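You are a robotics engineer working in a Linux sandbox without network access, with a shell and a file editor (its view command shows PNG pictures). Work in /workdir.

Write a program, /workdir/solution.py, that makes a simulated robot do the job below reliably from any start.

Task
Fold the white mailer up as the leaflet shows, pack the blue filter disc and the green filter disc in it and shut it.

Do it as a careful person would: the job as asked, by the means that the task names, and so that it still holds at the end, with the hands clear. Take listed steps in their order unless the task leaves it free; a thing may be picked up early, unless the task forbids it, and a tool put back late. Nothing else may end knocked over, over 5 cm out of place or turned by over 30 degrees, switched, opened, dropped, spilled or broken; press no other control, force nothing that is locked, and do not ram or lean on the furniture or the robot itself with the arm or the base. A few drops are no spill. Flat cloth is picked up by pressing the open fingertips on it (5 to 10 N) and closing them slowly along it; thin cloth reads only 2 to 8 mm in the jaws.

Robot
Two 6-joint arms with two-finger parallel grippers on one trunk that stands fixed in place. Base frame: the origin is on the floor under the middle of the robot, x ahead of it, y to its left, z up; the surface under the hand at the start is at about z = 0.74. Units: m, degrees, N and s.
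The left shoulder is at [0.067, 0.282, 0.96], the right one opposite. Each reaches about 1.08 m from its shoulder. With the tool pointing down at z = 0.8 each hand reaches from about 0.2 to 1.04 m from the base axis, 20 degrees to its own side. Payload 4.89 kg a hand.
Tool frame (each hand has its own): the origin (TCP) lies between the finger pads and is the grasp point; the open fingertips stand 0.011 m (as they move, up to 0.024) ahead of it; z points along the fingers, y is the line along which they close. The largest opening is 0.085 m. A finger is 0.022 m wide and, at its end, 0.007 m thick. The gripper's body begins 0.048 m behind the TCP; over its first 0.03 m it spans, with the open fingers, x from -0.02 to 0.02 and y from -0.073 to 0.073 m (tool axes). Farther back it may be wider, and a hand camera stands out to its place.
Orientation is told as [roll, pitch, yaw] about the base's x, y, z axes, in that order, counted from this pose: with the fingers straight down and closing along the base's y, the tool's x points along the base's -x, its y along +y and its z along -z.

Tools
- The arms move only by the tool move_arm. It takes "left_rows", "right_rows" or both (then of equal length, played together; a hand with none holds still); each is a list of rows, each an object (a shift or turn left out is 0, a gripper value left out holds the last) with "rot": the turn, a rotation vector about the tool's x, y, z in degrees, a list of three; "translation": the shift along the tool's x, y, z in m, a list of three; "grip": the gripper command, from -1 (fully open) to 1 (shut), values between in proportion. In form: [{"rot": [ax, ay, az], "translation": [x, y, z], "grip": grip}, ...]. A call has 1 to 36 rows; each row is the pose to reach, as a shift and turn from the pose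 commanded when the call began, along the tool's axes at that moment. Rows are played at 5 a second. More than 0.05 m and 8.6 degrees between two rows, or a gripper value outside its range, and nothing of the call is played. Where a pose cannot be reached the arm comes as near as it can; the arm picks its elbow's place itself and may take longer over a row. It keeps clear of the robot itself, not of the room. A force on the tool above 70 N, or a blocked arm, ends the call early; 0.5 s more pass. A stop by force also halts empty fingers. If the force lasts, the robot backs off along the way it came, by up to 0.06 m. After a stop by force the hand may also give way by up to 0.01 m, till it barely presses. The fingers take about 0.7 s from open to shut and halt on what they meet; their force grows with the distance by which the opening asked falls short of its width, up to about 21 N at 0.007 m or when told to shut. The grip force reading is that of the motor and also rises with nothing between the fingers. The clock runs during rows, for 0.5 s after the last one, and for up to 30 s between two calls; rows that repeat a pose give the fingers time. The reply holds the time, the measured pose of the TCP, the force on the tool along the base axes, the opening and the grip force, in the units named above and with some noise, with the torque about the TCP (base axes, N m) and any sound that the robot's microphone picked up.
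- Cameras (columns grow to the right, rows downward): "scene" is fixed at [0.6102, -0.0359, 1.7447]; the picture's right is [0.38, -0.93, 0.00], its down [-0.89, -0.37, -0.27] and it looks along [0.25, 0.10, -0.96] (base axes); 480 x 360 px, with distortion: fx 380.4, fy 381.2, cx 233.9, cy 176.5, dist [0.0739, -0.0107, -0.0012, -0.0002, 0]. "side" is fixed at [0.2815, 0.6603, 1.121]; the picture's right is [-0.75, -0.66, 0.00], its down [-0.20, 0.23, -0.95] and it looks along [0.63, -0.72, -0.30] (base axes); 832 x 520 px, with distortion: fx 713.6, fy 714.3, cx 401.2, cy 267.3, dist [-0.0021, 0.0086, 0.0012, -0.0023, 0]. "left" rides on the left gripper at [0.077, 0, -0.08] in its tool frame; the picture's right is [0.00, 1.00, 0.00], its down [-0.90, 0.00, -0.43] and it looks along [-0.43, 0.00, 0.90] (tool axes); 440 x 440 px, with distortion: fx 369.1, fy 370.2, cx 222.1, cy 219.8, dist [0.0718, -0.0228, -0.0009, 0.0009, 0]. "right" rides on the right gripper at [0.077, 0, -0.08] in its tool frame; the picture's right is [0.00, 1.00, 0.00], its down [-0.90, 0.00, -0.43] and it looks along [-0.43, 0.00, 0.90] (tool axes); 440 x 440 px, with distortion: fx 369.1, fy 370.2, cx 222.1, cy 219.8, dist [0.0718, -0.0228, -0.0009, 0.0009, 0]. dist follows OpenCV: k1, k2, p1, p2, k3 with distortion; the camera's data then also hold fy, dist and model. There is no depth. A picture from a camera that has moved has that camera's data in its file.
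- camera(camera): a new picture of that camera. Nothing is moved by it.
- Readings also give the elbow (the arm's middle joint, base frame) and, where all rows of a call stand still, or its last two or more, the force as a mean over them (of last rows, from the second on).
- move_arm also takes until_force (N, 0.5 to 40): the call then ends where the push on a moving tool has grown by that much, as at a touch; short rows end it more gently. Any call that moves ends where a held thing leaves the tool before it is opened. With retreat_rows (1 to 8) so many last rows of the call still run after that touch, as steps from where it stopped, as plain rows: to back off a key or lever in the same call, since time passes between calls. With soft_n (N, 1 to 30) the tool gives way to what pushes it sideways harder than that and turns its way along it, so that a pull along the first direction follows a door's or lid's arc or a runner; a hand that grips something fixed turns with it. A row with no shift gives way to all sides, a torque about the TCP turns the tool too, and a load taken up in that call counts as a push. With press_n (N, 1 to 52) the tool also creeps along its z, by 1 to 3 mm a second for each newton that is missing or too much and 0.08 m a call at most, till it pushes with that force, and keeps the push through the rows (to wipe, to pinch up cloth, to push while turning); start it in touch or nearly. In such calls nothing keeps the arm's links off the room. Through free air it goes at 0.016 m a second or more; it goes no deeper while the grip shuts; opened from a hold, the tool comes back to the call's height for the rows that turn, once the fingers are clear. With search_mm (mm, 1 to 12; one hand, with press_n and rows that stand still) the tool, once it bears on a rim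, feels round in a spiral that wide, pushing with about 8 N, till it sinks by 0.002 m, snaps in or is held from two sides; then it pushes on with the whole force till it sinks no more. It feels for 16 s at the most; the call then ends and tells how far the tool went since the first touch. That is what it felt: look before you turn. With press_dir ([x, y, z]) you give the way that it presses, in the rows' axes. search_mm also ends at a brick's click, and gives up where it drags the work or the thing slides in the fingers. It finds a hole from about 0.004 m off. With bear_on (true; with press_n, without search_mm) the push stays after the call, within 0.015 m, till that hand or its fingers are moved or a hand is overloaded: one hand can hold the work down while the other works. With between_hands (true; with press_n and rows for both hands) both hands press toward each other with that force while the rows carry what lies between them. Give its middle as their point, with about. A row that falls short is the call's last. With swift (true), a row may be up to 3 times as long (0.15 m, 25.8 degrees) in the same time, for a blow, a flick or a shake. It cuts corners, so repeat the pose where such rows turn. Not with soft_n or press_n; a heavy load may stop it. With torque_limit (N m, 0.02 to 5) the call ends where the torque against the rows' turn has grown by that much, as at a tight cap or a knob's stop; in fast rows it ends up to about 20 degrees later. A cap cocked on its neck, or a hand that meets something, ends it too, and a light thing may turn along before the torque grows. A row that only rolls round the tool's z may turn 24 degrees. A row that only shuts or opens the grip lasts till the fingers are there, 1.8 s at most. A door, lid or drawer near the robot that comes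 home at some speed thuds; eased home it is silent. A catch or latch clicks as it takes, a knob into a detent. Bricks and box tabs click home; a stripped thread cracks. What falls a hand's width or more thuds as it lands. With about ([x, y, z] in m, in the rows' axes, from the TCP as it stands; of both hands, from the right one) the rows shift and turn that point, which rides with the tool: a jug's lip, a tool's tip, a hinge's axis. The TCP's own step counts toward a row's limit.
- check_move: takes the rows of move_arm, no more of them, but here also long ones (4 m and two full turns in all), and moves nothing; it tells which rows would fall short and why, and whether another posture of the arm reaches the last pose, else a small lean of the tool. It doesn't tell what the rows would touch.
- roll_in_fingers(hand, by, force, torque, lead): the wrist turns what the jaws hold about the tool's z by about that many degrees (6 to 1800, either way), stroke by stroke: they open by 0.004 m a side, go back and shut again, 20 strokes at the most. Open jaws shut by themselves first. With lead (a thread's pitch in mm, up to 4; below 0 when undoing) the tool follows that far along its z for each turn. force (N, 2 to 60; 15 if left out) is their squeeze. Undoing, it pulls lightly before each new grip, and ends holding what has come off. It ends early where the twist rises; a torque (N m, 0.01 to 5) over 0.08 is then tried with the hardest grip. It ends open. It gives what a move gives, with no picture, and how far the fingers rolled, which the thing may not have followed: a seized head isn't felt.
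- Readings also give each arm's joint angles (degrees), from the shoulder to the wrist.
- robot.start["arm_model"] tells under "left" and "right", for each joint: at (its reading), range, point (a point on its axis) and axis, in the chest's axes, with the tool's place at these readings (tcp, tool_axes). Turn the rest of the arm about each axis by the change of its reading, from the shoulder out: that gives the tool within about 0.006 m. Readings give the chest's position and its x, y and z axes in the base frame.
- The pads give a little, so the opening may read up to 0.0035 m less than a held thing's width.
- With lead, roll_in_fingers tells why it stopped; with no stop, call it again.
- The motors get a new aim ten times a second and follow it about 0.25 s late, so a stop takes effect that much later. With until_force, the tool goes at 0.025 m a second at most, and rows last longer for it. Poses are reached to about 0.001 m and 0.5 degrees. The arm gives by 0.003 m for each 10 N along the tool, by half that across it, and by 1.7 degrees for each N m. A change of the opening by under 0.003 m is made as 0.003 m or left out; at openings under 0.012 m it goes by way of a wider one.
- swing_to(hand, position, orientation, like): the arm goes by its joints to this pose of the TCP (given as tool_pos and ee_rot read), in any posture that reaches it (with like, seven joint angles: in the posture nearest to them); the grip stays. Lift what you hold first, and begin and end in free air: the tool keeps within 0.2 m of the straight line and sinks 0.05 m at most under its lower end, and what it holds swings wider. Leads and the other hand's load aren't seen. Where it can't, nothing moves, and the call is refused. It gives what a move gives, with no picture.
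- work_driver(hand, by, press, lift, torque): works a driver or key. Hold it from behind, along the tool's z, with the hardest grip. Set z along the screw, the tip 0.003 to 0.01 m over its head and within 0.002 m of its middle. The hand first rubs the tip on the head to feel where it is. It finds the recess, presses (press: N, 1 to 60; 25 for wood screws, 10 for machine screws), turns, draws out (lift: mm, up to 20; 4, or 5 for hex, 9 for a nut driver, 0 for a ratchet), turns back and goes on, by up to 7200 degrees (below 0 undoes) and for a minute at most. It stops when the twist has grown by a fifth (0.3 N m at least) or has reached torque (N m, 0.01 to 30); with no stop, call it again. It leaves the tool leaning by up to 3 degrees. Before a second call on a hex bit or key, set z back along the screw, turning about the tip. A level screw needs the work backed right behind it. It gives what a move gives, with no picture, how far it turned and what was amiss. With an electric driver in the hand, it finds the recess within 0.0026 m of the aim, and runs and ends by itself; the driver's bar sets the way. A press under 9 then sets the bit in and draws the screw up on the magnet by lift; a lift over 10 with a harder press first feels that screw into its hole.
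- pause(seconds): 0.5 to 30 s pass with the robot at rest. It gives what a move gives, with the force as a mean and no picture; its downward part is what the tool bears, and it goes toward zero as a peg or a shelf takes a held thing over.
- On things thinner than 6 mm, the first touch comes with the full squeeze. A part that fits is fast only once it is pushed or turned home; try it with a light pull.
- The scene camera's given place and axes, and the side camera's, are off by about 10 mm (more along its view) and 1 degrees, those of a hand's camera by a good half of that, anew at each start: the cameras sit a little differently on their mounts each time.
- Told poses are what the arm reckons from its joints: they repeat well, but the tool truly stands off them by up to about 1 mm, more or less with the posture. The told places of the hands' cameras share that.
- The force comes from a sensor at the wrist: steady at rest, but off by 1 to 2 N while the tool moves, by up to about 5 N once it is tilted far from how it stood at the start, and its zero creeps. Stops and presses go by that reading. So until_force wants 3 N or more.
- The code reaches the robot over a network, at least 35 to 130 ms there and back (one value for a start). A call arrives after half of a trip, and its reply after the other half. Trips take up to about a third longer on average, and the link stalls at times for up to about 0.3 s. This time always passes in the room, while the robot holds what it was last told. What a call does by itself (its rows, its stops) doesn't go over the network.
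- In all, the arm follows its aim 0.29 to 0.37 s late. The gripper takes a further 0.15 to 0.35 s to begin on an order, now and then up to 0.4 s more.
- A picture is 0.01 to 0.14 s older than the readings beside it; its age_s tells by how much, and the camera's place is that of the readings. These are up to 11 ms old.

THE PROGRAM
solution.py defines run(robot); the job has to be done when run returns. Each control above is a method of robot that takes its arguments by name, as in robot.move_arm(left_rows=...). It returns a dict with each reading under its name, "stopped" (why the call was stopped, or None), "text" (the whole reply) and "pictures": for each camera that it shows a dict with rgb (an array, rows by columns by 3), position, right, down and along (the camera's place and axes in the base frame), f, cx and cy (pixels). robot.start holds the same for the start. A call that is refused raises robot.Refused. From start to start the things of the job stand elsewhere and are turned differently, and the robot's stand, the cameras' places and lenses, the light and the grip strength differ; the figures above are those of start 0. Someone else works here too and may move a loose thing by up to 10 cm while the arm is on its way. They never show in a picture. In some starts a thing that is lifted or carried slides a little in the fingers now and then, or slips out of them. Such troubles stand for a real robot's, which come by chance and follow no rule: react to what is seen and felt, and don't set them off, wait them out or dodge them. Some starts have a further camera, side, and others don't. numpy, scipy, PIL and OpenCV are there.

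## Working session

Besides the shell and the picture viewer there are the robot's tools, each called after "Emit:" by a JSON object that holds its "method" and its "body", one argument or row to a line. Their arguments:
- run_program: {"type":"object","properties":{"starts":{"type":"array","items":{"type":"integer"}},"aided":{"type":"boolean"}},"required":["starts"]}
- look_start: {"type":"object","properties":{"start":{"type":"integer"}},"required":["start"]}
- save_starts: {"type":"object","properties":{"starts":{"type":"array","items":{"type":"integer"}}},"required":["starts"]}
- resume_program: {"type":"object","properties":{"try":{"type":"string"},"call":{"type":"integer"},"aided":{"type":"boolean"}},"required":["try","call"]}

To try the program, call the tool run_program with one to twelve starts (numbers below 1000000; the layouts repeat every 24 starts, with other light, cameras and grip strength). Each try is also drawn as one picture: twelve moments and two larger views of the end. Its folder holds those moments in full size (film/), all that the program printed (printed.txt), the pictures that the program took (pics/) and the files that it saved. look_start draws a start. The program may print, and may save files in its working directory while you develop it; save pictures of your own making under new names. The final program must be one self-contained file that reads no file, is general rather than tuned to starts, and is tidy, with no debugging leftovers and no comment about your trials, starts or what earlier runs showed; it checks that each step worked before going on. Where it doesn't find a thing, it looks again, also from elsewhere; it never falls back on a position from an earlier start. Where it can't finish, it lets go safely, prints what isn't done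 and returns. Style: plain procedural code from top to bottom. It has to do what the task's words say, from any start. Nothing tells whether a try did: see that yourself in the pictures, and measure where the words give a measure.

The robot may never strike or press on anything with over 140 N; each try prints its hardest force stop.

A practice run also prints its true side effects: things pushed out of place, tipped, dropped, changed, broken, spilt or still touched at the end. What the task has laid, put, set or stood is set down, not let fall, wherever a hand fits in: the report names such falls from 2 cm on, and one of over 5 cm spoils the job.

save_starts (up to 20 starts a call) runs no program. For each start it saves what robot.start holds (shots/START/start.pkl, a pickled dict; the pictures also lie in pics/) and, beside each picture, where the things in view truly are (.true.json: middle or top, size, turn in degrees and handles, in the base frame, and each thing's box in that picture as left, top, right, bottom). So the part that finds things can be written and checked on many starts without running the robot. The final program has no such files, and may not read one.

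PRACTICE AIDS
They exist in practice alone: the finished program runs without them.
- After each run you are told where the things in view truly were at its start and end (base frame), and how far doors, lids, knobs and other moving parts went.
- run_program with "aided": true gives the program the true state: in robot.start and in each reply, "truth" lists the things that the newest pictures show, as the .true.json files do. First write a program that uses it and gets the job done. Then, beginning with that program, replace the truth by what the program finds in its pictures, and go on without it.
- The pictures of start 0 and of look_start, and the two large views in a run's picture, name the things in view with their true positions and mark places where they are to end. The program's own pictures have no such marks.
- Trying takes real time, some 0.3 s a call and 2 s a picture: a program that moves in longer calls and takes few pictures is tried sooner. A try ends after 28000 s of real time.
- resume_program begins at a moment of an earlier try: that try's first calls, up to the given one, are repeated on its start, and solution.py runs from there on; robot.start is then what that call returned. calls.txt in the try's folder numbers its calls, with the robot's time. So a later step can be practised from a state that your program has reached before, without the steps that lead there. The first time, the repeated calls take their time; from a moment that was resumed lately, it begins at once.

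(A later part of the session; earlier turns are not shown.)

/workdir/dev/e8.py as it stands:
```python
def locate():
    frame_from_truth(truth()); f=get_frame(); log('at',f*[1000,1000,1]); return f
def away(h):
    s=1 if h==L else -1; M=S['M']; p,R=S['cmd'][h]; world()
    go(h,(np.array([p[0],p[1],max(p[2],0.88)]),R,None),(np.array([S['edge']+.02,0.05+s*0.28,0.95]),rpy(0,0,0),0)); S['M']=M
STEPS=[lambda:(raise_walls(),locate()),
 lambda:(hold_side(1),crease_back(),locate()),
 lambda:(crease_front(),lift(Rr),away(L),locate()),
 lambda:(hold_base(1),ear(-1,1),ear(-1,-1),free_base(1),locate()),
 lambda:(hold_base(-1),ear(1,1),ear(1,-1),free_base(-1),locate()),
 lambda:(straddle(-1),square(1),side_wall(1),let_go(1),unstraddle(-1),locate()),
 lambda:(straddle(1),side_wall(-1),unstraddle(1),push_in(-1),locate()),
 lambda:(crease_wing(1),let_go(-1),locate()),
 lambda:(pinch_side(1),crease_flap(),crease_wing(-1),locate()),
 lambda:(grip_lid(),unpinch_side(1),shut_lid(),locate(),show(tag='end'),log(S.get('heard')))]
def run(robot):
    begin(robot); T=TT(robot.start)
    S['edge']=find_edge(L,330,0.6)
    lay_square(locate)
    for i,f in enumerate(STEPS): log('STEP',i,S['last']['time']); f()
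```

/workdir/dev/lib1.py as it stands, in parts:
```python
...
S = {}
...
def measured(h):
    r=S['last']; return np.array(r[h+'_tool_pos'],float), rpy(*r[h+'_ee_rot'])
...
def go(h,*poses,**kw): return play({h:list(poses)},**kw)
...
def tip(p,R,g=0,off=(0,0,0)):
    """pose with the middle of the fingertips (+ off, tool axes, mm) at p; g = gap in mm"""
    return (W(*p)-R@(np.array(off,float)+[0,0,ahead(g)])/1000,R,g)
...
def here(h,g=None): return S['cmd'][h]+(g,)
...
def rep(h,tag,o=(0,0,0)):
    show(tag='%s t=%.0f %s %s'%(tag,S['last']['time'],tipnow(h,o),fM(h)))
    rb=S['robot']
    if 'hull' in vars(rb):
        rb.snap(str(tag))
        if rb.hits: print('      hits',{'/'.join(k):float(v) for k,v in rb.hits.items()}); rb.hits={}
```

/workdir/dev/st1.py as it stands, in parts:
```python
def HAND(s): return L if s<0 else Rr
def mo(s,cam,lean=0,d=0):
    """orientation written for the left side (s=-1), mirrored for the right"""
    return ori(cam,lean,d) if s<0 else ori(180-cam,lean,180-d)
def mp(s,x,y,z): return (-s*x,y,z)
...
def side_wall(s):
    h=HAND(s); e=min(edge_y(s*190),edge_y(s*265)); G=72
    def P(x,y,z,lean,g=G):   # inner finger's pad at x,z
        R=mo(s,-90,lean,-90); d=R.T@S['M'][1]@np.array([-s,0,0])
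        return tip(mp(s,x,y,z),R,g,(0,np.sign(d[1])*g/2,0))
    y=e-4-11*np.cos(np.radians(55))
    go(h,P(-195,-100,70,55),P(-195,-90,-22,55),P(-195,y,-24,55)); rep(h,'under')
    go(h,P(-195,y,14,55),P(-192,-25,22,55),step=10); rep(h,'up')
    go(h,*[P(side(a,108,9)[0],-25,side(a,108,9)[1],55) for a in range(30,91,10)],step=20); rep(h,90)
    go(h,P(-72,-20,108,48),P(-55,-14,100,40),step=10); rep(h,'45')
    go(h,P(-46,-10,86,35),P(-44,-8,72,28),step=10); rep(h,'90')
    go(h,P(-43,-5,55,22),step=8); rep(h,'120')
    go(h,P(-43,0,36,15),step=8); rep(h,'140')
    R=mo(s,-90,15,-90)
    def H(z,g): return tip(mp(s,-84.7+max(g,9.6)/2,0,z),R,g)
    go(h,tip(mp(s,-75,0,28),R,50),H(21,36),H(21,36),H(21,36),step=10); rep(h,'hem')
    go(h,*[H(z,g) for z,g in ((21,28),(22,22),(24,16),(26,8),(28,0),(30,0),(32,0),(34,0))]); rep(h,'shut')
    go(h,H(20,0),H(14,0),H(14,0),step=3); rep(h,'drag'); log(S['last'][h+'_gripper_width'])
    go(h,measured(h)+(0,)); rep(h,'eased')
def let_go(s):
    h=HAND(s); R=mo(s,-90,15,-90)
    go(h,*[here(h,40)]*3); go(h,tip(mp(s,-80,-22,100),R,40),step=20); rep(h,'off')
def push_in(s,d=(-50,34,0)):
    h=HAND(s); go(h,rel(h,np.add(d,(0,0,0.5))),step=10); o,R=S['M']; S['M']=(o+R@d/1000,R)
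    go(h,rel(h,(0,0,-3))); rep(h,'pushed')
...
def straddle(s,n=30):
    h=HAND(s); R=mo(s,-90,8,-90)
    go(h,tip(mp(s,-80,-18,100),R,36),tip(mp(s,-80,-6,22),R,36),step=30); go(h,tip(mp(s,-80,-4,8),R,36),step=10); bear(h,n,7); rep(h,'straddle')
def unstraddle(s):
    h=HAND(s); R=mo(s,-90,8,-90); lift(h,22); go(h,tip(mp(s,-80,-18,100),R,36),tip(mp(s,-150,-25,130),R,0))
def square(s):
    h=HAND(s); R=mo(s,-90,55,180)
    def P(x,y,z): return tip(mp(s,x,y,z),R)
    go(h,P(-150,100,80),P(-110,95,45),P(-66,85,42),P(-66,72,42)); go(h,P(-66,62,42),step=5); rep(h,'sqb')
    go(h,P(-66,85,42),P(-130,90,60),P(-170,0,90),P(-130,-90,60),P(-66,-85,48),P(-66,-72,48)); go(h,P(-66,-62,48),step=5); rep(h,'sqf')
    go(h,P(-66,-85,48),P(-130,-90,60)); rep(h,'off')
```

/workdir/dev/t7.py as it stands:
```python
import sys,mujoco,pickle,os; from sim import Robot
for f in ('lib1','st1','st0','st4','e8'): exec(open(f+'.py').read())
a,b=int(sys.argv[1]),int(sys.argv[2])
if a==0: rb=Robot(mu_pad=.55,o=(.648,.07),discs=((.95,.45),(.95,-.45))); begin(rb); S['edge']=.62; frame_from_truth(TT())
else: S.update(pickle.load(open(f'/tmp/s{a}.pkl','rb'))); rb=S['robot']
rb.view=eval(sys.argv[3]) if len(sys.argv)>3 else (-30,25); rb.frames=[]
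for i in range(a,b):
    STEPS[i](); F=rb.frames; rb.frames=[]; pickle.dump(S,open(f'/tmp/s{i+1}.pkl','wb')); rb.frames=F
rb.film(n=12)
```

View /workdir/runs/027_start4/film.png

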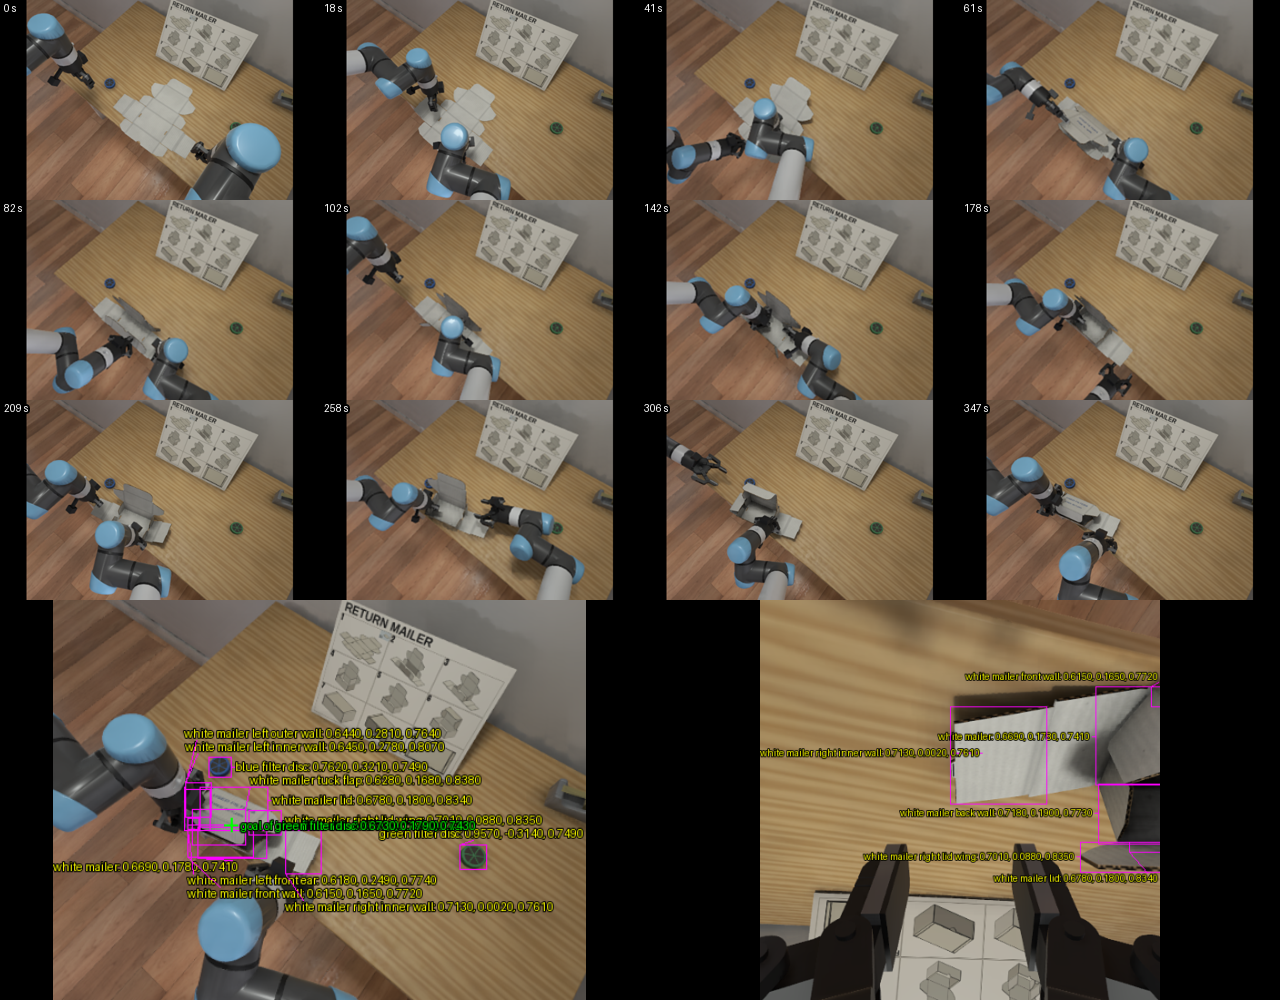

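```bash
cd /workdir/dev; python3 - <<'E'
s=open('st1.py').read()
a=s.index("    go(h,tip(mp(s,-75,0,28),R,50),H(21,36)"); b=s.index('def let_go')
s=s[:a]+'''    go(h,tip(mp(s,-75,0,28),R,50),H(22,36),H(22,36),H(22,36),step=10); rep(h,'hem')
    for z,g in ((22,30),(24,24),(27,19),(30,14),(32,0)): go(h,H(z,g)); rep(h,g)
    S['heard']=[]
    for z in (24,18,12,6):
        done=bool(S['heard']); go(h,H(z,0),step=3); rep(h,'drag %s %s'%(S['last'][h+'_gripper_width'],S['last'].get(h+'_grasp_force')))
        if done: break
    go(h,(measured(h)[0]-[0,0,0.003],R,0)); rep(h,'eased')
'''+s[b:]
a=s.index('def square')
s=s[:a]+'''def square(s):
    h=HAND(s); R=mo(s,180)
    go(h,tip(mp(s,-170,20,200),mo(s,-90,20,180),85),tip(mp(s,-100,70,250),R,85),tip(mp(s,-30,72,240),R,85)); go(h,tip(mp(s,-30,72,200),R,85),step=20)
    go(h,tip(mp(s,-30,60,200),R,60),*[tip(mp(s,-30,60,200),R,g) for g in (45,30,18,6,6,6,6)]); rep(h,'sqb')
    go(h,*[here(h,40)]*2); go(h,tip(mp(s,-30,60,245),R,40),tip(mp(s,-130,20,230),mo(s,-135,20,180),0)); rep(h,'sqb')
    R=mo(s,-90,55,180)
    def P(x,y,z): return tip(mp(s,x,y,z),R)
    go(h,P(-170,-60,120),P(-130,-90,60),P(-66,-85,48),P(-66,-72,48)); go(h,P(-66,-63,48),step=5); rep(h,'sqf')
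    go(h,P(-66,-85,48),P(-130,-90,60)); rep(h,'off')
'''
open('st1.py','w').write(s)
s=open('e8.py').read()
s=s.replace("side_wall(1),let_go(1),unstraddle(-1),locate()","side_wall(1),unstraddle(-1),locate()").replace("(straddle(1),side_wall(-1),unstraddle(1),push_in(-1)","(side_wall(-1),let_go(1),push_in(-1)")
open('e8.py','w').write(s)
E
time python3 t7.py 5 8 | sed -e 's/LBE=[0-9]* LFE=[0-9]* //' | cut -c1-150 | head -50; grep -n camera ../runs/027_start4/calls.txt ../runs/027_start22/calls.txt | head -20
```

```text
straddle t=116 [-80.   -4.3   4.3] [-0.4  3.2 29.9] | [ 0.  -0.1  1.6] -90.7 0 BW=84 FW=80 RBE=85 RFE=85
sqb t=123 [ 30.  60. 200.] [0. 0. 0.] | [ 0.2 -0.5  1.6] -90.8 0 BW=86 FW=80 RBE=85 RFE=85
sqb t=126 [130.  20. 230.] [ 0. -0. -0.] | [ 0.3 -0.6  1.6] -90.8 0 BW=83 FW=80 RBE=85 RFE=85
sqf t=129 [ 66.  -63.5  48.2] [-0.1 -1.9  0.6] | [ 0.3 -0.4  1.6] -90.7 0 BW=83 FW=91 RBE=85 RFE=85
off t=130 [130.  -89.6  59.8] [ 0. -0.  0.] | [ 0.4 -0.4  1.6] -90.7 0 BW=83 FW=89 RBE=85 RFE=85
under t=134 [231.  -34.7 -24. ] [-0.  0. -0.] | [ 0.4 -0.5  1.6] -90.8 0 BW=83 FW=89 RBE=85 RFE=85
up t=135 [228.1 -25.5  22. ] [ 0.7 -1.7 -0.6] | [0.2 0.5 1.6] -90.1 0 BW=83 FW=89 RBE=85 RFE=85 RIW=6 ROW=21 RWT=6
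      hits {'right_inner_wall/rightfola': 3.1}
90 t=137 [128.4 -24.2 109.6] [ 1.  -0.2  0.3] | [0.1 0.9 1.6] -89.9 0 BW=82 FW=87 RBE=89 RFE=89 RIW=7 ROW=85 RWT=7
45 t=139 [ 90.9 -14.2 100.6] [ 0.8 -0.2  2.2] | [0.2 0.7 1.6] -90.0 0 BW=82 FW=87 RBE=90 RFE=90 RIW=20 ROW=90 RWT=34
90 t=140 [79.8 -8.1 72.2] [-0.2 -0.5  2.5] | [0.2 0.7 1.6] -90.0 0 BW=82 FW=87 RBE=90 RFE=90 RIW=20 ROW=90 RWT=72
120 t=141 [79. -5. 55.] [-0.7 -0.8  2.5] | [0.2 0.7 1.6] -90.0 0 BW=82 FW=87 RBE=90 RFE=90 RIW=28 ROW=90 RWT=87
140 t=142 [79.   0.2 35.8] [-0.9 -0.3  1.8] | [0.3 0.7 1.6] -90.0 0 BW=82 FW=87 RBE=90 RFE=90 RIW=47 ROW=89 RWT=88
hem t=143 [67.   0.1 21.6] [ 0.2 -0.1  0.9] | [0.3 0.5 1.6] -90.2 0 BW=82 FW=87 RBE=90 RFE=90 RIW=61 ROW=90 RWT=89
30 t=144 [69.8 -0.  21.8] [ 0.9 -0.4  0.5] | [0.4 0.3 1.6] -90.2 0 BW=83 FW=87 RBE=90 RFE=90 RIW=66 ROW=90 RWT=90
24 t=144 [72.7  0.  23.5] [ 1.  -0.6 -0.6] | [0.4 0.3 1.6] -90.3 0 BW=82 FW=87 RBE=90 RFE=90 RIW=72 ROW=90 RWT=89
19 t=145 [75.2  0.1 26.5] [ 1.2 -0.6 -2. ] | [0.4 0.1 1.8] -90.4 0 BW=82 FW=87 RBE=90 RFE=90 RIW=78 ROW=90 RWT=88
14 t=145 [77.7 -0.  29.9] [ 1.2 -0.6 -2.4] | [ 0.4 -0.   2.3] -90.5 1 BW=82 FW=87 RBE=90 RFE=90 RIW=84 ROW=89 RWT=88
0 t=146 [80.1 -0.1 31.2] [ 1.1 -1.5 -4.5] | [ 0.4 -0.   2.8] -90.6 1 BW=83 FW=87 RBE=90 RFE=90 RIW=90 ROW=89 RWT=90
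drag 0.009501232958915005 None t=147 [80.4 -0.3 28.6] [ 4.  -0.1  7.7] | [ 0.4 -0.1  1.6] -90.7 0 BW=83 FW=87 RBE=90 RFE=90 RIW=90 ROW=90 RWT=90
drag 0.009504387748916649 None t=148 [80.3 -0.5 27.2] [ 3.7  1.7 19.7] | [ 0.4 -0.2  1.5] -90.7 0 BW=83 FW=87 RBE=90 RFE=90 RIW=90 ROW=90 RWT=91
drag 0.009322904082196406 None t=149 [80.4 -0.8 21.2] [ 4.2  0.  19.4] | [ 0.3 -0.3  1.5] -90.7 0 BW=83 FW=87 RBE=90 RFE=90 RIW=90 ROW=90 RWT=91
drag 0.00926497994802028 None t=149 [80.4 -0.9 15.2] [ 4.7 -0.7 19.5] | [ 0.3 -0.4  1.5] -90.8 0 BW=83 FW=87 RBE=90 RFE=90 RIW=90 ROW=90 RWT=91
eased t=150 [80.4 -1.1 15.3] [ 2.3 -0.5  3.8] | [ 0.3 -0.4  1.6] -90.8 0 BW=83 FW=87 RBE=90 RFE=90 RIW=90 ROW=90 RWT=90
at [646.2  69.9 -90.8]
under t=154 [-231.   -40.3  -24. ] [-0.  0. -0.] | [-0.   0.1  1.6] -90.8 0 BW=83 FW=87 RBE=90 RFE=90 RIW=90 ROW=90 RWT=90
up t=156 [-228.1  -25.4   22. ] [-0.6 -1.4 -0.6] | [-0.1  1.4  3.3] -91.5 1 BW=83 FW=87 LIW=5 LOW=18 LWT=6 RBE=90 RFE=90 RIW=90 ROW=90 RWT=90
90 t=158 [-128.4  -24.4  109.5] [-1.  -0.1 -0.2] | [-0.   0.2  3.1] -90.7 1 BW=83 FW=87 LIW=7 LOW=84 LWT=8 RBE=90 RFE=90 RIW=90 ROW=90 RWT=90
      hits {'left_inner_wall/leftfolb': 1.9}
45 t=159 [-91.1 -14.2 100.5] [-1.8 -0.3  1.1] | [0.6 0.5 1.7] -90.8 0 BW=83 FW=87 LIW=19 LOW=90 LWT=33 RBE=90 RFE=90 RIW=90 ROW=90 RWT=90
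90 t=161 [-79.7  -8.3  72.6] [-0.3 -1.2  2.5] | [0.2 0.8 1.6] -90.9 0 BW=83 FW=87 LIW=20 LOW=90 LWT=71 RBE=90 RFE=90 RIW=90 ROW=90 RWT=90
120 t=162 [-79.   -4.8  55.1] [ 0.1 -0.7  2.7] | [0.1 0.8 1.6] -90.9 0 BW=83 FW=87 LIW=23 LOW=90 LWT=91 RBE=90 RFE=90 RIW=90 ROW=90 RWT=90
140 t=163 [-78.9   0.2  35.8] [ 0.7 -0.4  2.1] | [-0.   0.7  1.5] -90.8 0 BW=83 FW=87 LIW=43 LOW=89 LWT=92 RBE=90 RFE=90 RIW=90 ROW=90 RWT=90
hem t=164 [-66.9   0.1  21.8] [-0.1  0.1  1.8] | [-0.   0.6  1.6] -90.8 0 BW=83 FW=87 LIW=59 LOW=89 LWT=91 RBE=90 RFE=90 RIW=90 ROW=90 RWT=90
30 t=164 [-69.7   0.   21.7] [-0.1 -0.   0.9] | [0.1 0.5 1.6] -90.8 0 BW=83 FW=87 LIW=65 LOW=90 LWT=91 RBE=90 RFE=90 RIW=90 ROW=90 RWT=90
24 t=165 [-72.7   0.   23.7] [0.1 0.  0.2] | [-0.   0.5  2.6] -90.8 1 BW=83 FW=87 LIW=71 LOW=89 LWT=91 RBE=90 RFE=90 RIW=90 ROW=90 RWT=90
19 t=166 [-75.2   0.1  26.5] [ 0.6 -0.1 -1. ] | [-0.4  0.6  3.4] -90.8 1 BW=83 FW=87 LIW=77 LOW=89 LWT=90 RBE=90 RFE=90 RIW=90 ROW=90 RWT=90
14 t=166 [-77.6   0.   29.8] [ 0.8 -0.2 -1.4] | [-0.5  0.7  3.8] -90.8 1 BW=83 FW=87 LIW=83 LOW=89 LWT=90 RBE=90 RFE=90 RIW=90 ROW=90 RWT=90
0 t=167 [-80.1   0.   31.1] [ 1.  -0.5 -3.9] | [-0.5  0.7  4.7] -90.8 1 BW=83 FW=87 LIW=90 LOW=89 LWT=90 RBE=90 RFE=90 RIW=90 ROW=90 RWT=90
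drag 0.009473926502217168 None t=168 [-79.9  -0.1  26. ] [-0.9 -0.   1.2] | [0.3 0.5 1.6] -90.7 0 BW=83 FW=87 LIW=90 LOW=89 LWT=90 RBE=90 RFE=90 RIW=9
drag 0.009441905350413544 None t=169 [-79.7  -0.5  24.7] [-0.   2.2 18.5] | [0.3 0.3 1.5] -90.7 0 BW=83 FW=87 LIW=90 LOW=90 LWT=91 RBE=90 RFE=90 RIW=9
drag 0.009396392868913596 None t=170 [-79.7  -0.9  19.5] [ 0.2  0.4 20.5] | [0.3 0.3 1.5] -90.7 0 BW=83 FW=87 LIW=90 LOW=90 LWT=91 RBE=90 RFE=90 RIW=9
drag 0.009328126798543454 None t=170 [-79.7  -1.   13.5] [ 0.2  0.  20.3] | [0.4 0.3 1.5] -90.7 0 BW=83 FW=87 LIW=90 LOW=90 LWT=91 RBE=90 RFE=90 RIW=9
eased t=171 [-79.7  -1.1  13.2] [-1.1  1.5  8.3] | [0.4 0.2 1.6] -90.7 0 BW=83 FW=87 LIW=90 LOW=90 LWT=91 RBE=90 RFE=90 RIW=90 ROW=90 RWT=90
off t=174 [ 80. -22. 100.] [-0. -0.  0.] | [ 0.5 -0.   1.6] -90.8 0 BW=83 FW=87 LIW=90 LOW=90 LWT=90 RBE=90 RFE=90 RIW=90 ROW=90 RWT=90
pushed t=176 [-79.3  -1.7  11.9] [ 1.2 -0.2 11.6] | [ 1.1 -0.5  2.1] -90.8 0 BW=83 FW=87 LIW=90 LOW=90 LWT=90 RBE=90 RFE=90 RIW=90 ROW=90 RWT=90
at [680.4 118.3 -90.8]
behind t=180 [112. 112. 116.] [-0. -0. -0.] | [-0.3  0.2  1.7] -90.8 0 BW=83 FW=87 LIW=90 LOW=90 LWT=90 RBE=90 RFE=90 RIW=90 ROW=90 RWT=90
60 t=182 [ 92.7  46.4 115.9] [ 2.2  1.9 -0.9] | [-0.1 -1.1  3.8] -91.5 2 BW=92 FW=87 LIW=90 LOW=90 LWT=90 L=7 RBE=90 RFE=90 RIW=90 RLW=58 ROW=90 RWT=9
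135 t=184 [ 42.9  55.5 116.3] [ 1.7 -0.6  0.3] | [-0.6  0.5  2.9] -90.5 1 BW=91 FW=87 LIW=90 LOW=90 LWT=90 L=-3 RBE=90 RFE=90 RIW=90 RLW=137 ROW=90 RW
../runs/027_start4/calls.txt:5:5 8.5 s camera
../runs/027_start4/calls.txt:10:10 17.7 s camera
../runs/027_start4/calls.txt:24:24 47.6 s camera
../runs/027_start4/calls.txt:37:37 74.9 s camera
../runs/027_start4/calls.txt:48:48 96.8 s camera
../runs/027_start4/calls.txt:60:60 125.2 s camera
../runs/027_start4/calls.txt:72:72 157.2 s camera
../runs/027_start4/calls.txt:98:98 209.0 s camera
../runs/027_start4/calls.txt:118:118 244.4 s camera
../runs/027_start4/calls.txt:127:127 262.9 s camera
../runs/027_start4/calls.txt:146:146 306.2 s camera
../runs/027_start4/calls.txt:166:166 347.1 s camera
../runs/027_start22/calls.txt:5:5 7.2 s camera
../runs/027_start22/calls.txt:10:10 20.3 s camera
../runs/027_start22/calls.txt:24:24 50.5 s camera
../runs/027_start22/calls.txt:36:36 78.0 s camera
../runs/027_start22/calls.txt:47:47 101.2 s camera
../runs/027_start22/calls.txt:59:59 130.0 s camera
../runs/027_start22/calls.txt:71:71 162.4 s camera
../runs/027_start22/calls.txt:96:96 207.4 s camera
real	0m19.869s
user	0m19.800s
sys	0m0.153s
```

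```bash
cd /workdir/dev; ls; cat lib1.py; cat st0.py
```

```text
e1.py
e2.py
e3.py
e4.py
e5.py
e6.py
e7.py
e8.py
kin.py
lib0.py
lib1.py
mont.py
r2.py
r3.py
r4.py
r5.py
rect.py
sim.py
st0.py
st1.py
st2.py
st3.py
st4.py
t1.py
t2.py
t3.py
t4.py
t5.py
t6.py
t7.py
t8.py
v.sh
import numpy as np, cv2
from scipy.spatial.transform import Rotation as Rot
np.set_printoptions(precision=1,suppress=True,linewidth=200)
R0 = np.diag([-1.0, 1.0, -1.0])
S = {}
TIP=24.0
L,Rr='left','right'
def rpy(r,p,y): return Rot.from_euler('xyz',[r,p,y],degrees=True).as_matrix()@R0
def rot(axis,deg):
    a=np.array(axis,float); return Rot.from_rotvec(a/np.linalg.norm(a)*deg,degrees=True).as_matrix()
X,Y,Z=np.eye(3)
def begin(robot):
    S['robot']=robot; S['last']=robot.start; S['cmd']={}; S['gap']={}
    for h in ('left','right'):
        S['cmd'][h]=measured(h); S['gap'][h]=1000*robot.start[h+'_gripper_width']
def measured(h):
    r=S['last']; return np.array(r[h+'_tool_pos'],float), rpy(*r[h+'_ee_rot'])
def force(h): return np.array(S['last'][h+'_wrist_force'])
def play(paths,step=40,turn=8.4,**kw):
    hs=list(paths); n=max(len(paths[h]) for h in hs); dense={h:[] for h in hs}; prev={h:S['cmd'][h] for h in hs}
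    for i in range(n):
        k=1; dd={}
        for h in hs:
            p,R,g=paths[h][min(i,len(paths[h])-1)]; p0,Ra=prev[h]
            rv=Rot.from_matrix(Ra.T@R).as_rotvec(degrees=True); d=np.array(p)-p0; dd[h]=(d,rv,g)
            k=max(k,int(np.ceil(max(np.linalg.norm(d)*1000/step,np.linalg.norm(rv)/turn)-1e-6)))
        for h in hs:
            p0,Ra=prev[h]; d,rv,g=dd[h]
            for j in range(1,k+1): dense[h].append((p0+d*j/k,Ra@Rot.from_rotvec(rv*j/k,degrees=True).as_matrix(),g))
            prev[h]=dense[h][-1][:2]
    N=len(dense[hs[0]]); a=0
    while a<N:
        args={}
        for h in hs:
            p0,Ra=S['cmd'][h]; rows=[]
            for p,R,g in dense[h][a:a+36]:
                row={'rot':[float(v) for v in Rot.from_matrix(Ra.T@R).as_rotvec(degrees=True)],'translation':[float(v) for v in Ra.T@(p-p0)]}
                if g is not None: row['grip']=float(np.clip(1-g/42.5,-1,1)); S['gap'][h]=g
                rows.append(row)
            args[h+'_rows']=rows
        r=S['robot'].move_arm(**args,**kw); S['last']=r
        extra=[l[:150] for l in r['text'].split('\n') if l and not l.startswith(('time','left_','right_','chest','left joints','right joints','stops so'))]
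        if extra and not (r['stopped'] and 'until_force' in kw): log('   NOTE',extra)
        if r.get('heard'): S['heard']=S.get('heard',[])+[r['heard']]
        bad=False
        for h in hs:
            want=dense[h][a:a+36][-1][:2]; got=measured(h)
            e=(got[0]-want[0])*1000; ea=np.degrees(Rot.from_matrix(want[1].T@got[1]).magnitude())
            if S.get('resid'): log('      resid',h,e,round(ea,1),force(h))
            loaded=np.linalg.norm(force(h))>8 and np.linalg.norm(e)>1.5 and not r['stopped'] and 'press_n' not in kw
            if not r['stopped'] and not loaded and 'press_n' not in kw and (np.linalg.norm(e)>20 or ea>6): log('   SHORT',h,e,round(ea,1)); bad=True
            S['cmd'][h]=want if loaded else got
        if r['stopped'] and 'left the tool' in r['stopped']:
            k=a+int(r['stopped'].split('row ')[1].split()[0])
            return play({h:dense[h][max(a,k-2):] for h in hs},step=50,turn=8.5,**kw)
        if r['stopped'] or bad: return r
        if a+36<N: return play({h:dense[h][a+36:] for h in hs},step=49,turn=8.5,**kw)
        a+=36
    return r
def log(*a):
    if 'hull' in vars(S['robot']): print(*a)
    else: print(*a,file=open('log.txt','a'))
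def go(h,*poses,**kw): return play({h:list(poses)},**kw)
def TT(r=None): return {t['name'].replace('white mailer ','').replace('white ',''):t for t in (r or S['last']).get('truth',[])}
def truth(cam='scene'):
    r=S['robot'].camera(camera=cam); S['last']={**S['last'],**r}; return TT(r)
def short(n): return ''.join(w[0] for w in n.split()).upper()
def show(T=None,tag=''):
    T=T or TT(); m=T.get('mailer')
    log(tag,'|',('%s %.1f %d'%(inM(m['centre']),m['yaw'],m['tilt'])) if m else None,' '.join('%s=%.0f'%(short(n),t['now']) for n,t in sorted(T.items()) if 'now' in t and abs(t['now'])>1.5))
def frame_from_truth(T):
    m=T['mailer']; a=np.radians(m['yaw']); c=np.array(m['centre'])
    ref={'left outer wall':(-83.2,0),'right outer wall':(83.2,0),'front wall':(0,-51.5),'back wall':(0,51.5)}
    A=[(0,0)];B=[c[:2]]
    if all(abs(t['now'])<3 for t in T.values() if 'now' in t):
        ref.update({'left inner wall':(-153,0),'right inner wall':(153,0),'left wall top':(-146.3,0),'right wall top':(146.3,0),'lid':(0,114.5),'tuck flap':(0,214.1)})
    for n,v in ref.items():
        if n in T: A.append(v); B.append(T[n]['pivot'][:2])
    A=np.array(A)/1000;B=np.array(B)
    if len(A)>3:
        a0=A-A.mean(0); b0=B-B.mean(0)
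        a=np.arctan2((a0[:,0]*b0[:,1]-a0[:,1]*b0[:,0]).sum(),(a0*b0).sum())
    R=rot(Z,np.degrees(a)); o=(B-A@R[:2,:2].T).mean(0)
    S['M']=(np.array([o[0],o[1],0.74]),R)
def W(x,y,z):
    o,R=S['M']; return o+R@np.array([x,y,z])/1000
def inM(p):
    o,R=S['M']; return np.round(R.T@(np.array(p)-o)*1000,1)
def ori(cam_deg,lean_deg=0,lean_dir=0):
    """fingers down, camera toward cam_deg (mailer frame), body leaning toward lean_dir"""
    Rd=rot(Z,cam_deg+180)@R0
    d=rot(Z,lean_dir)@X
    return S['M'][1]@rot(np.cross(Z,d),lean_deg)@Rd
def ahead(g): return np.sqrt(57.5**2-(g/2-5.7)**2)-33.0
def tip(p,R,g=0,off=(0,0,0)):
    """pose with the middle of the fingertips (+ off, tool axes, mm) at p; g = gap in mm"""
    return (W(*p)-R@(np.array(off,float)+[0,0,ahead(g)])/1000,R,g)
def tipnow(h,off=(0,0,0)):
    p,R=measured(h); return inM(p+R@(np.array(off,float)+[0,0,ahead(S['gap'][h])])/1000)
def fM(h): return np.round(S['M'][1].T@force(h),1)
def here(h,g=None): return S['cmd'][h]+(g,)
def rel(h,d,g=None): return (S['cmd'][h][0]+S['M'][1]@np.array(d)/1000,S['cmd'][h][1],g)
def ang(n): return TT().get(n,{}).get('now')
def bear(h,n=25,rows=8):
    return go(h,*[here(h)]*rows,press_n=n,bear_on=True,press_dir=[float(v) for v in S['cmd'][h][1].T@(-Z)])
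def cs(a): a=np.radians(a); return np.cos(a),np.sin(a)
def back(a,r,x,t=1.5):
    c,s=cs(a); return (x,51.5+r*c+t*s,1.5+r*s-t*c)
def front(a,r,x,t=1.5):
    c,s=cs(a); return (x,-51.5-r*c-t*s,1.5+r*s-t*c)
def rep(h,tag,o=(0,0,0)):
    show(tag='%s t=%.0f %s %s'%(tag,S['last']['time'],tipnow(h,o),fM(h)))
    rb=S['robot']
    if 'hull' in vars(rb):
        rb.snap(str(tag))
        if rb.hits: print('      hits',{'/'.join(k):float(v) for k,v in rb.hits.items()}); rb.hits={}
CENTROID=np.array([0,53.0])
PINS={'front':((134.0,-60.5),-45),'back':((134.0,60.5),45),'flap':((73.6,213.5),35)}
PAIRS=[((s,'front'),(-s,k)) for s in (1,-1) for k in ('back','flap')]
SHOULDER={L:np.array([0.06,0.42]),Rr:np.array([0.06,-0.42])}
def set_frame(x,y,yaw): S['M']=(np.array([x,y,0.74]),rot(Z,yaw))
def get_frame():
    o,R=S['M']; return np.array([o[0],o[1],np.degrees(np.arctan2(R[1,0],R[0,0]))])
def world(): set_frame(0,0,0)
def wrap(a): return (a+180)%360-180
def pin(h,corner,out=0,z=None):
    s,kind=corner; (x,y),face=PINS[kind]; face=face if s>0 else 180-face; c,n=cs(face); k=1 if h==L else -1
    if z is None: z=-0.3-np.clip((S['edge']-W(s*x+out*c,y+out*n,0)[0])*1000-16,0,5)
    return tip((s*x+out*c,y+out*n,z),ori(face+90*k,6,face),85,(0,42.5*k,0))
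def reach(h,pose): return np.linalg.norm((pose[0]-0.242*pose[1][:,2])[:2]-SHOULDER[h])
def centroid(f): return f[:2]+rot(Z,f[2])[:2,:2]@CENTROID/1000
def with_centroid(c,yaw): return np.array([*(c-rot(Z,yaw)[:2,:2]@CENTROID/1000),yaw])
def stroke_path(now,goal,turn):
    mid=np.array([S['edge']+0.135,goal[1]]); c0=centroid(now); last=abs(wrap(goal[2]-now[2]-turn))<0.01
    if last and abs(turn)<20: mid=centroid(goal)+[abs(turn)*0.002,0]
    n=int(max(abs(turn)/5,np.linalg.norm(mid-c0)/0.015))+1
    path=[with_centroid(c0+(mid-c0)*min(1,1.5*i/n if abs(turn)>=20 else i/n),now[2]+turn*i/n) for i in range(n+1)]
    if last: path.append(np.array([goal[0],goal[1],now[2]+turn]))
    return path
def plan_stroke(now,goal):
    need=wrap(goal[2]-now[2]); best=None
    for pair in PAIRS:
        set_frame(*now); pair=sorted(pair,key=lambda c:-pin(L,c)[0][1])
        for part in np.linspace(1,0,19):
            path=stroke_path(now,goal,need*part); bad=0; spare=1
            for i,f in enumerate(path):
                set_frame(*f); a,b=[pin(h,c,20 if i==0 else 6) for h,c in zip((L,Rr),pair)]
                spare=min(spare,0.915-max(reach(L,a),reach(Rr,b)),a[0][1]-b[0][1]-0.13,min(a[0][0],b[0][0])-S['edge']+0.05)
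            score=part+10*min(spare,0.004)+30*min(spare,0)
            if best is None or score>best[0]: best=(score,pair,path,spare)
            if spare>0.004: break
    set_frame(*now); return best[1:]
def cage(pair,path):
    set_frame(*path[0]); hands=dict(zip((L,Rr),pair))
    play({h:[pin(h,c,24,90)] for h,c in hands.items()})
    play({h:[pin(h,c,24,10),pin(h,c,24)] for h,c in hands.items()},step=25)
    rows={h:[pin(h,c,16),pin(h,c,9),pin(h,c,4),pin(h,c)] for h,c in hands.items()}
    for f in path[1:]+[path[-1]]*2:
        set_frame(*f)
        for h,c in hands.items(): rows[h].append(pin(h,c))
    play(rows,step=16); rep(L,'caged'); log('   ',fM(L),fM(Rr))
    play({h:[pin(h,c,5),pin(h,c,8,25),pin(h,c,12,90)] for h,c in hands.items()})
def find_edge(h,y,guess):
    world(); R=ori(180,20,180); o=(-11,0,0); x=guess*1000-35
    go(h,tip((x,y,120),R,0,o),tip((x,y,-12),R,0,o))
    for k in range(4):
        r=go(h,tip((x+120,y,-12),R,0,o),step=5,until_force=6); f=fM(h); log('edge',h,tipnow(h,o),f,r['time'])
        go(h,rel(h,(4,0,0)),rel(h,(4,0,0))); e=tipnow(h,o)[0]; log('  push',e,fM(h))
        if f[0]-fM(h)[0]>4: break
    go(h,rel(h,(-20,0,0)),rel(h,(-20,0,160)))
    return e/1000
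def lay_square(locate):
    goal=np.array([S['edge']+0.028,0.07,-90])
    for k in range(6):
        now=locate()
        if k and np.all(np.abs([*(now-goal)[:2],wrap(now[2]-goal[2])])<[.004,.01,1.5]): break
        pair,path,spare=plan_stroke(now,goal); log('stroke',pair,now*[1000,1000,1],path[-1]*[1000,1000,1],round(spare,3))
        cage(pair,path)
```

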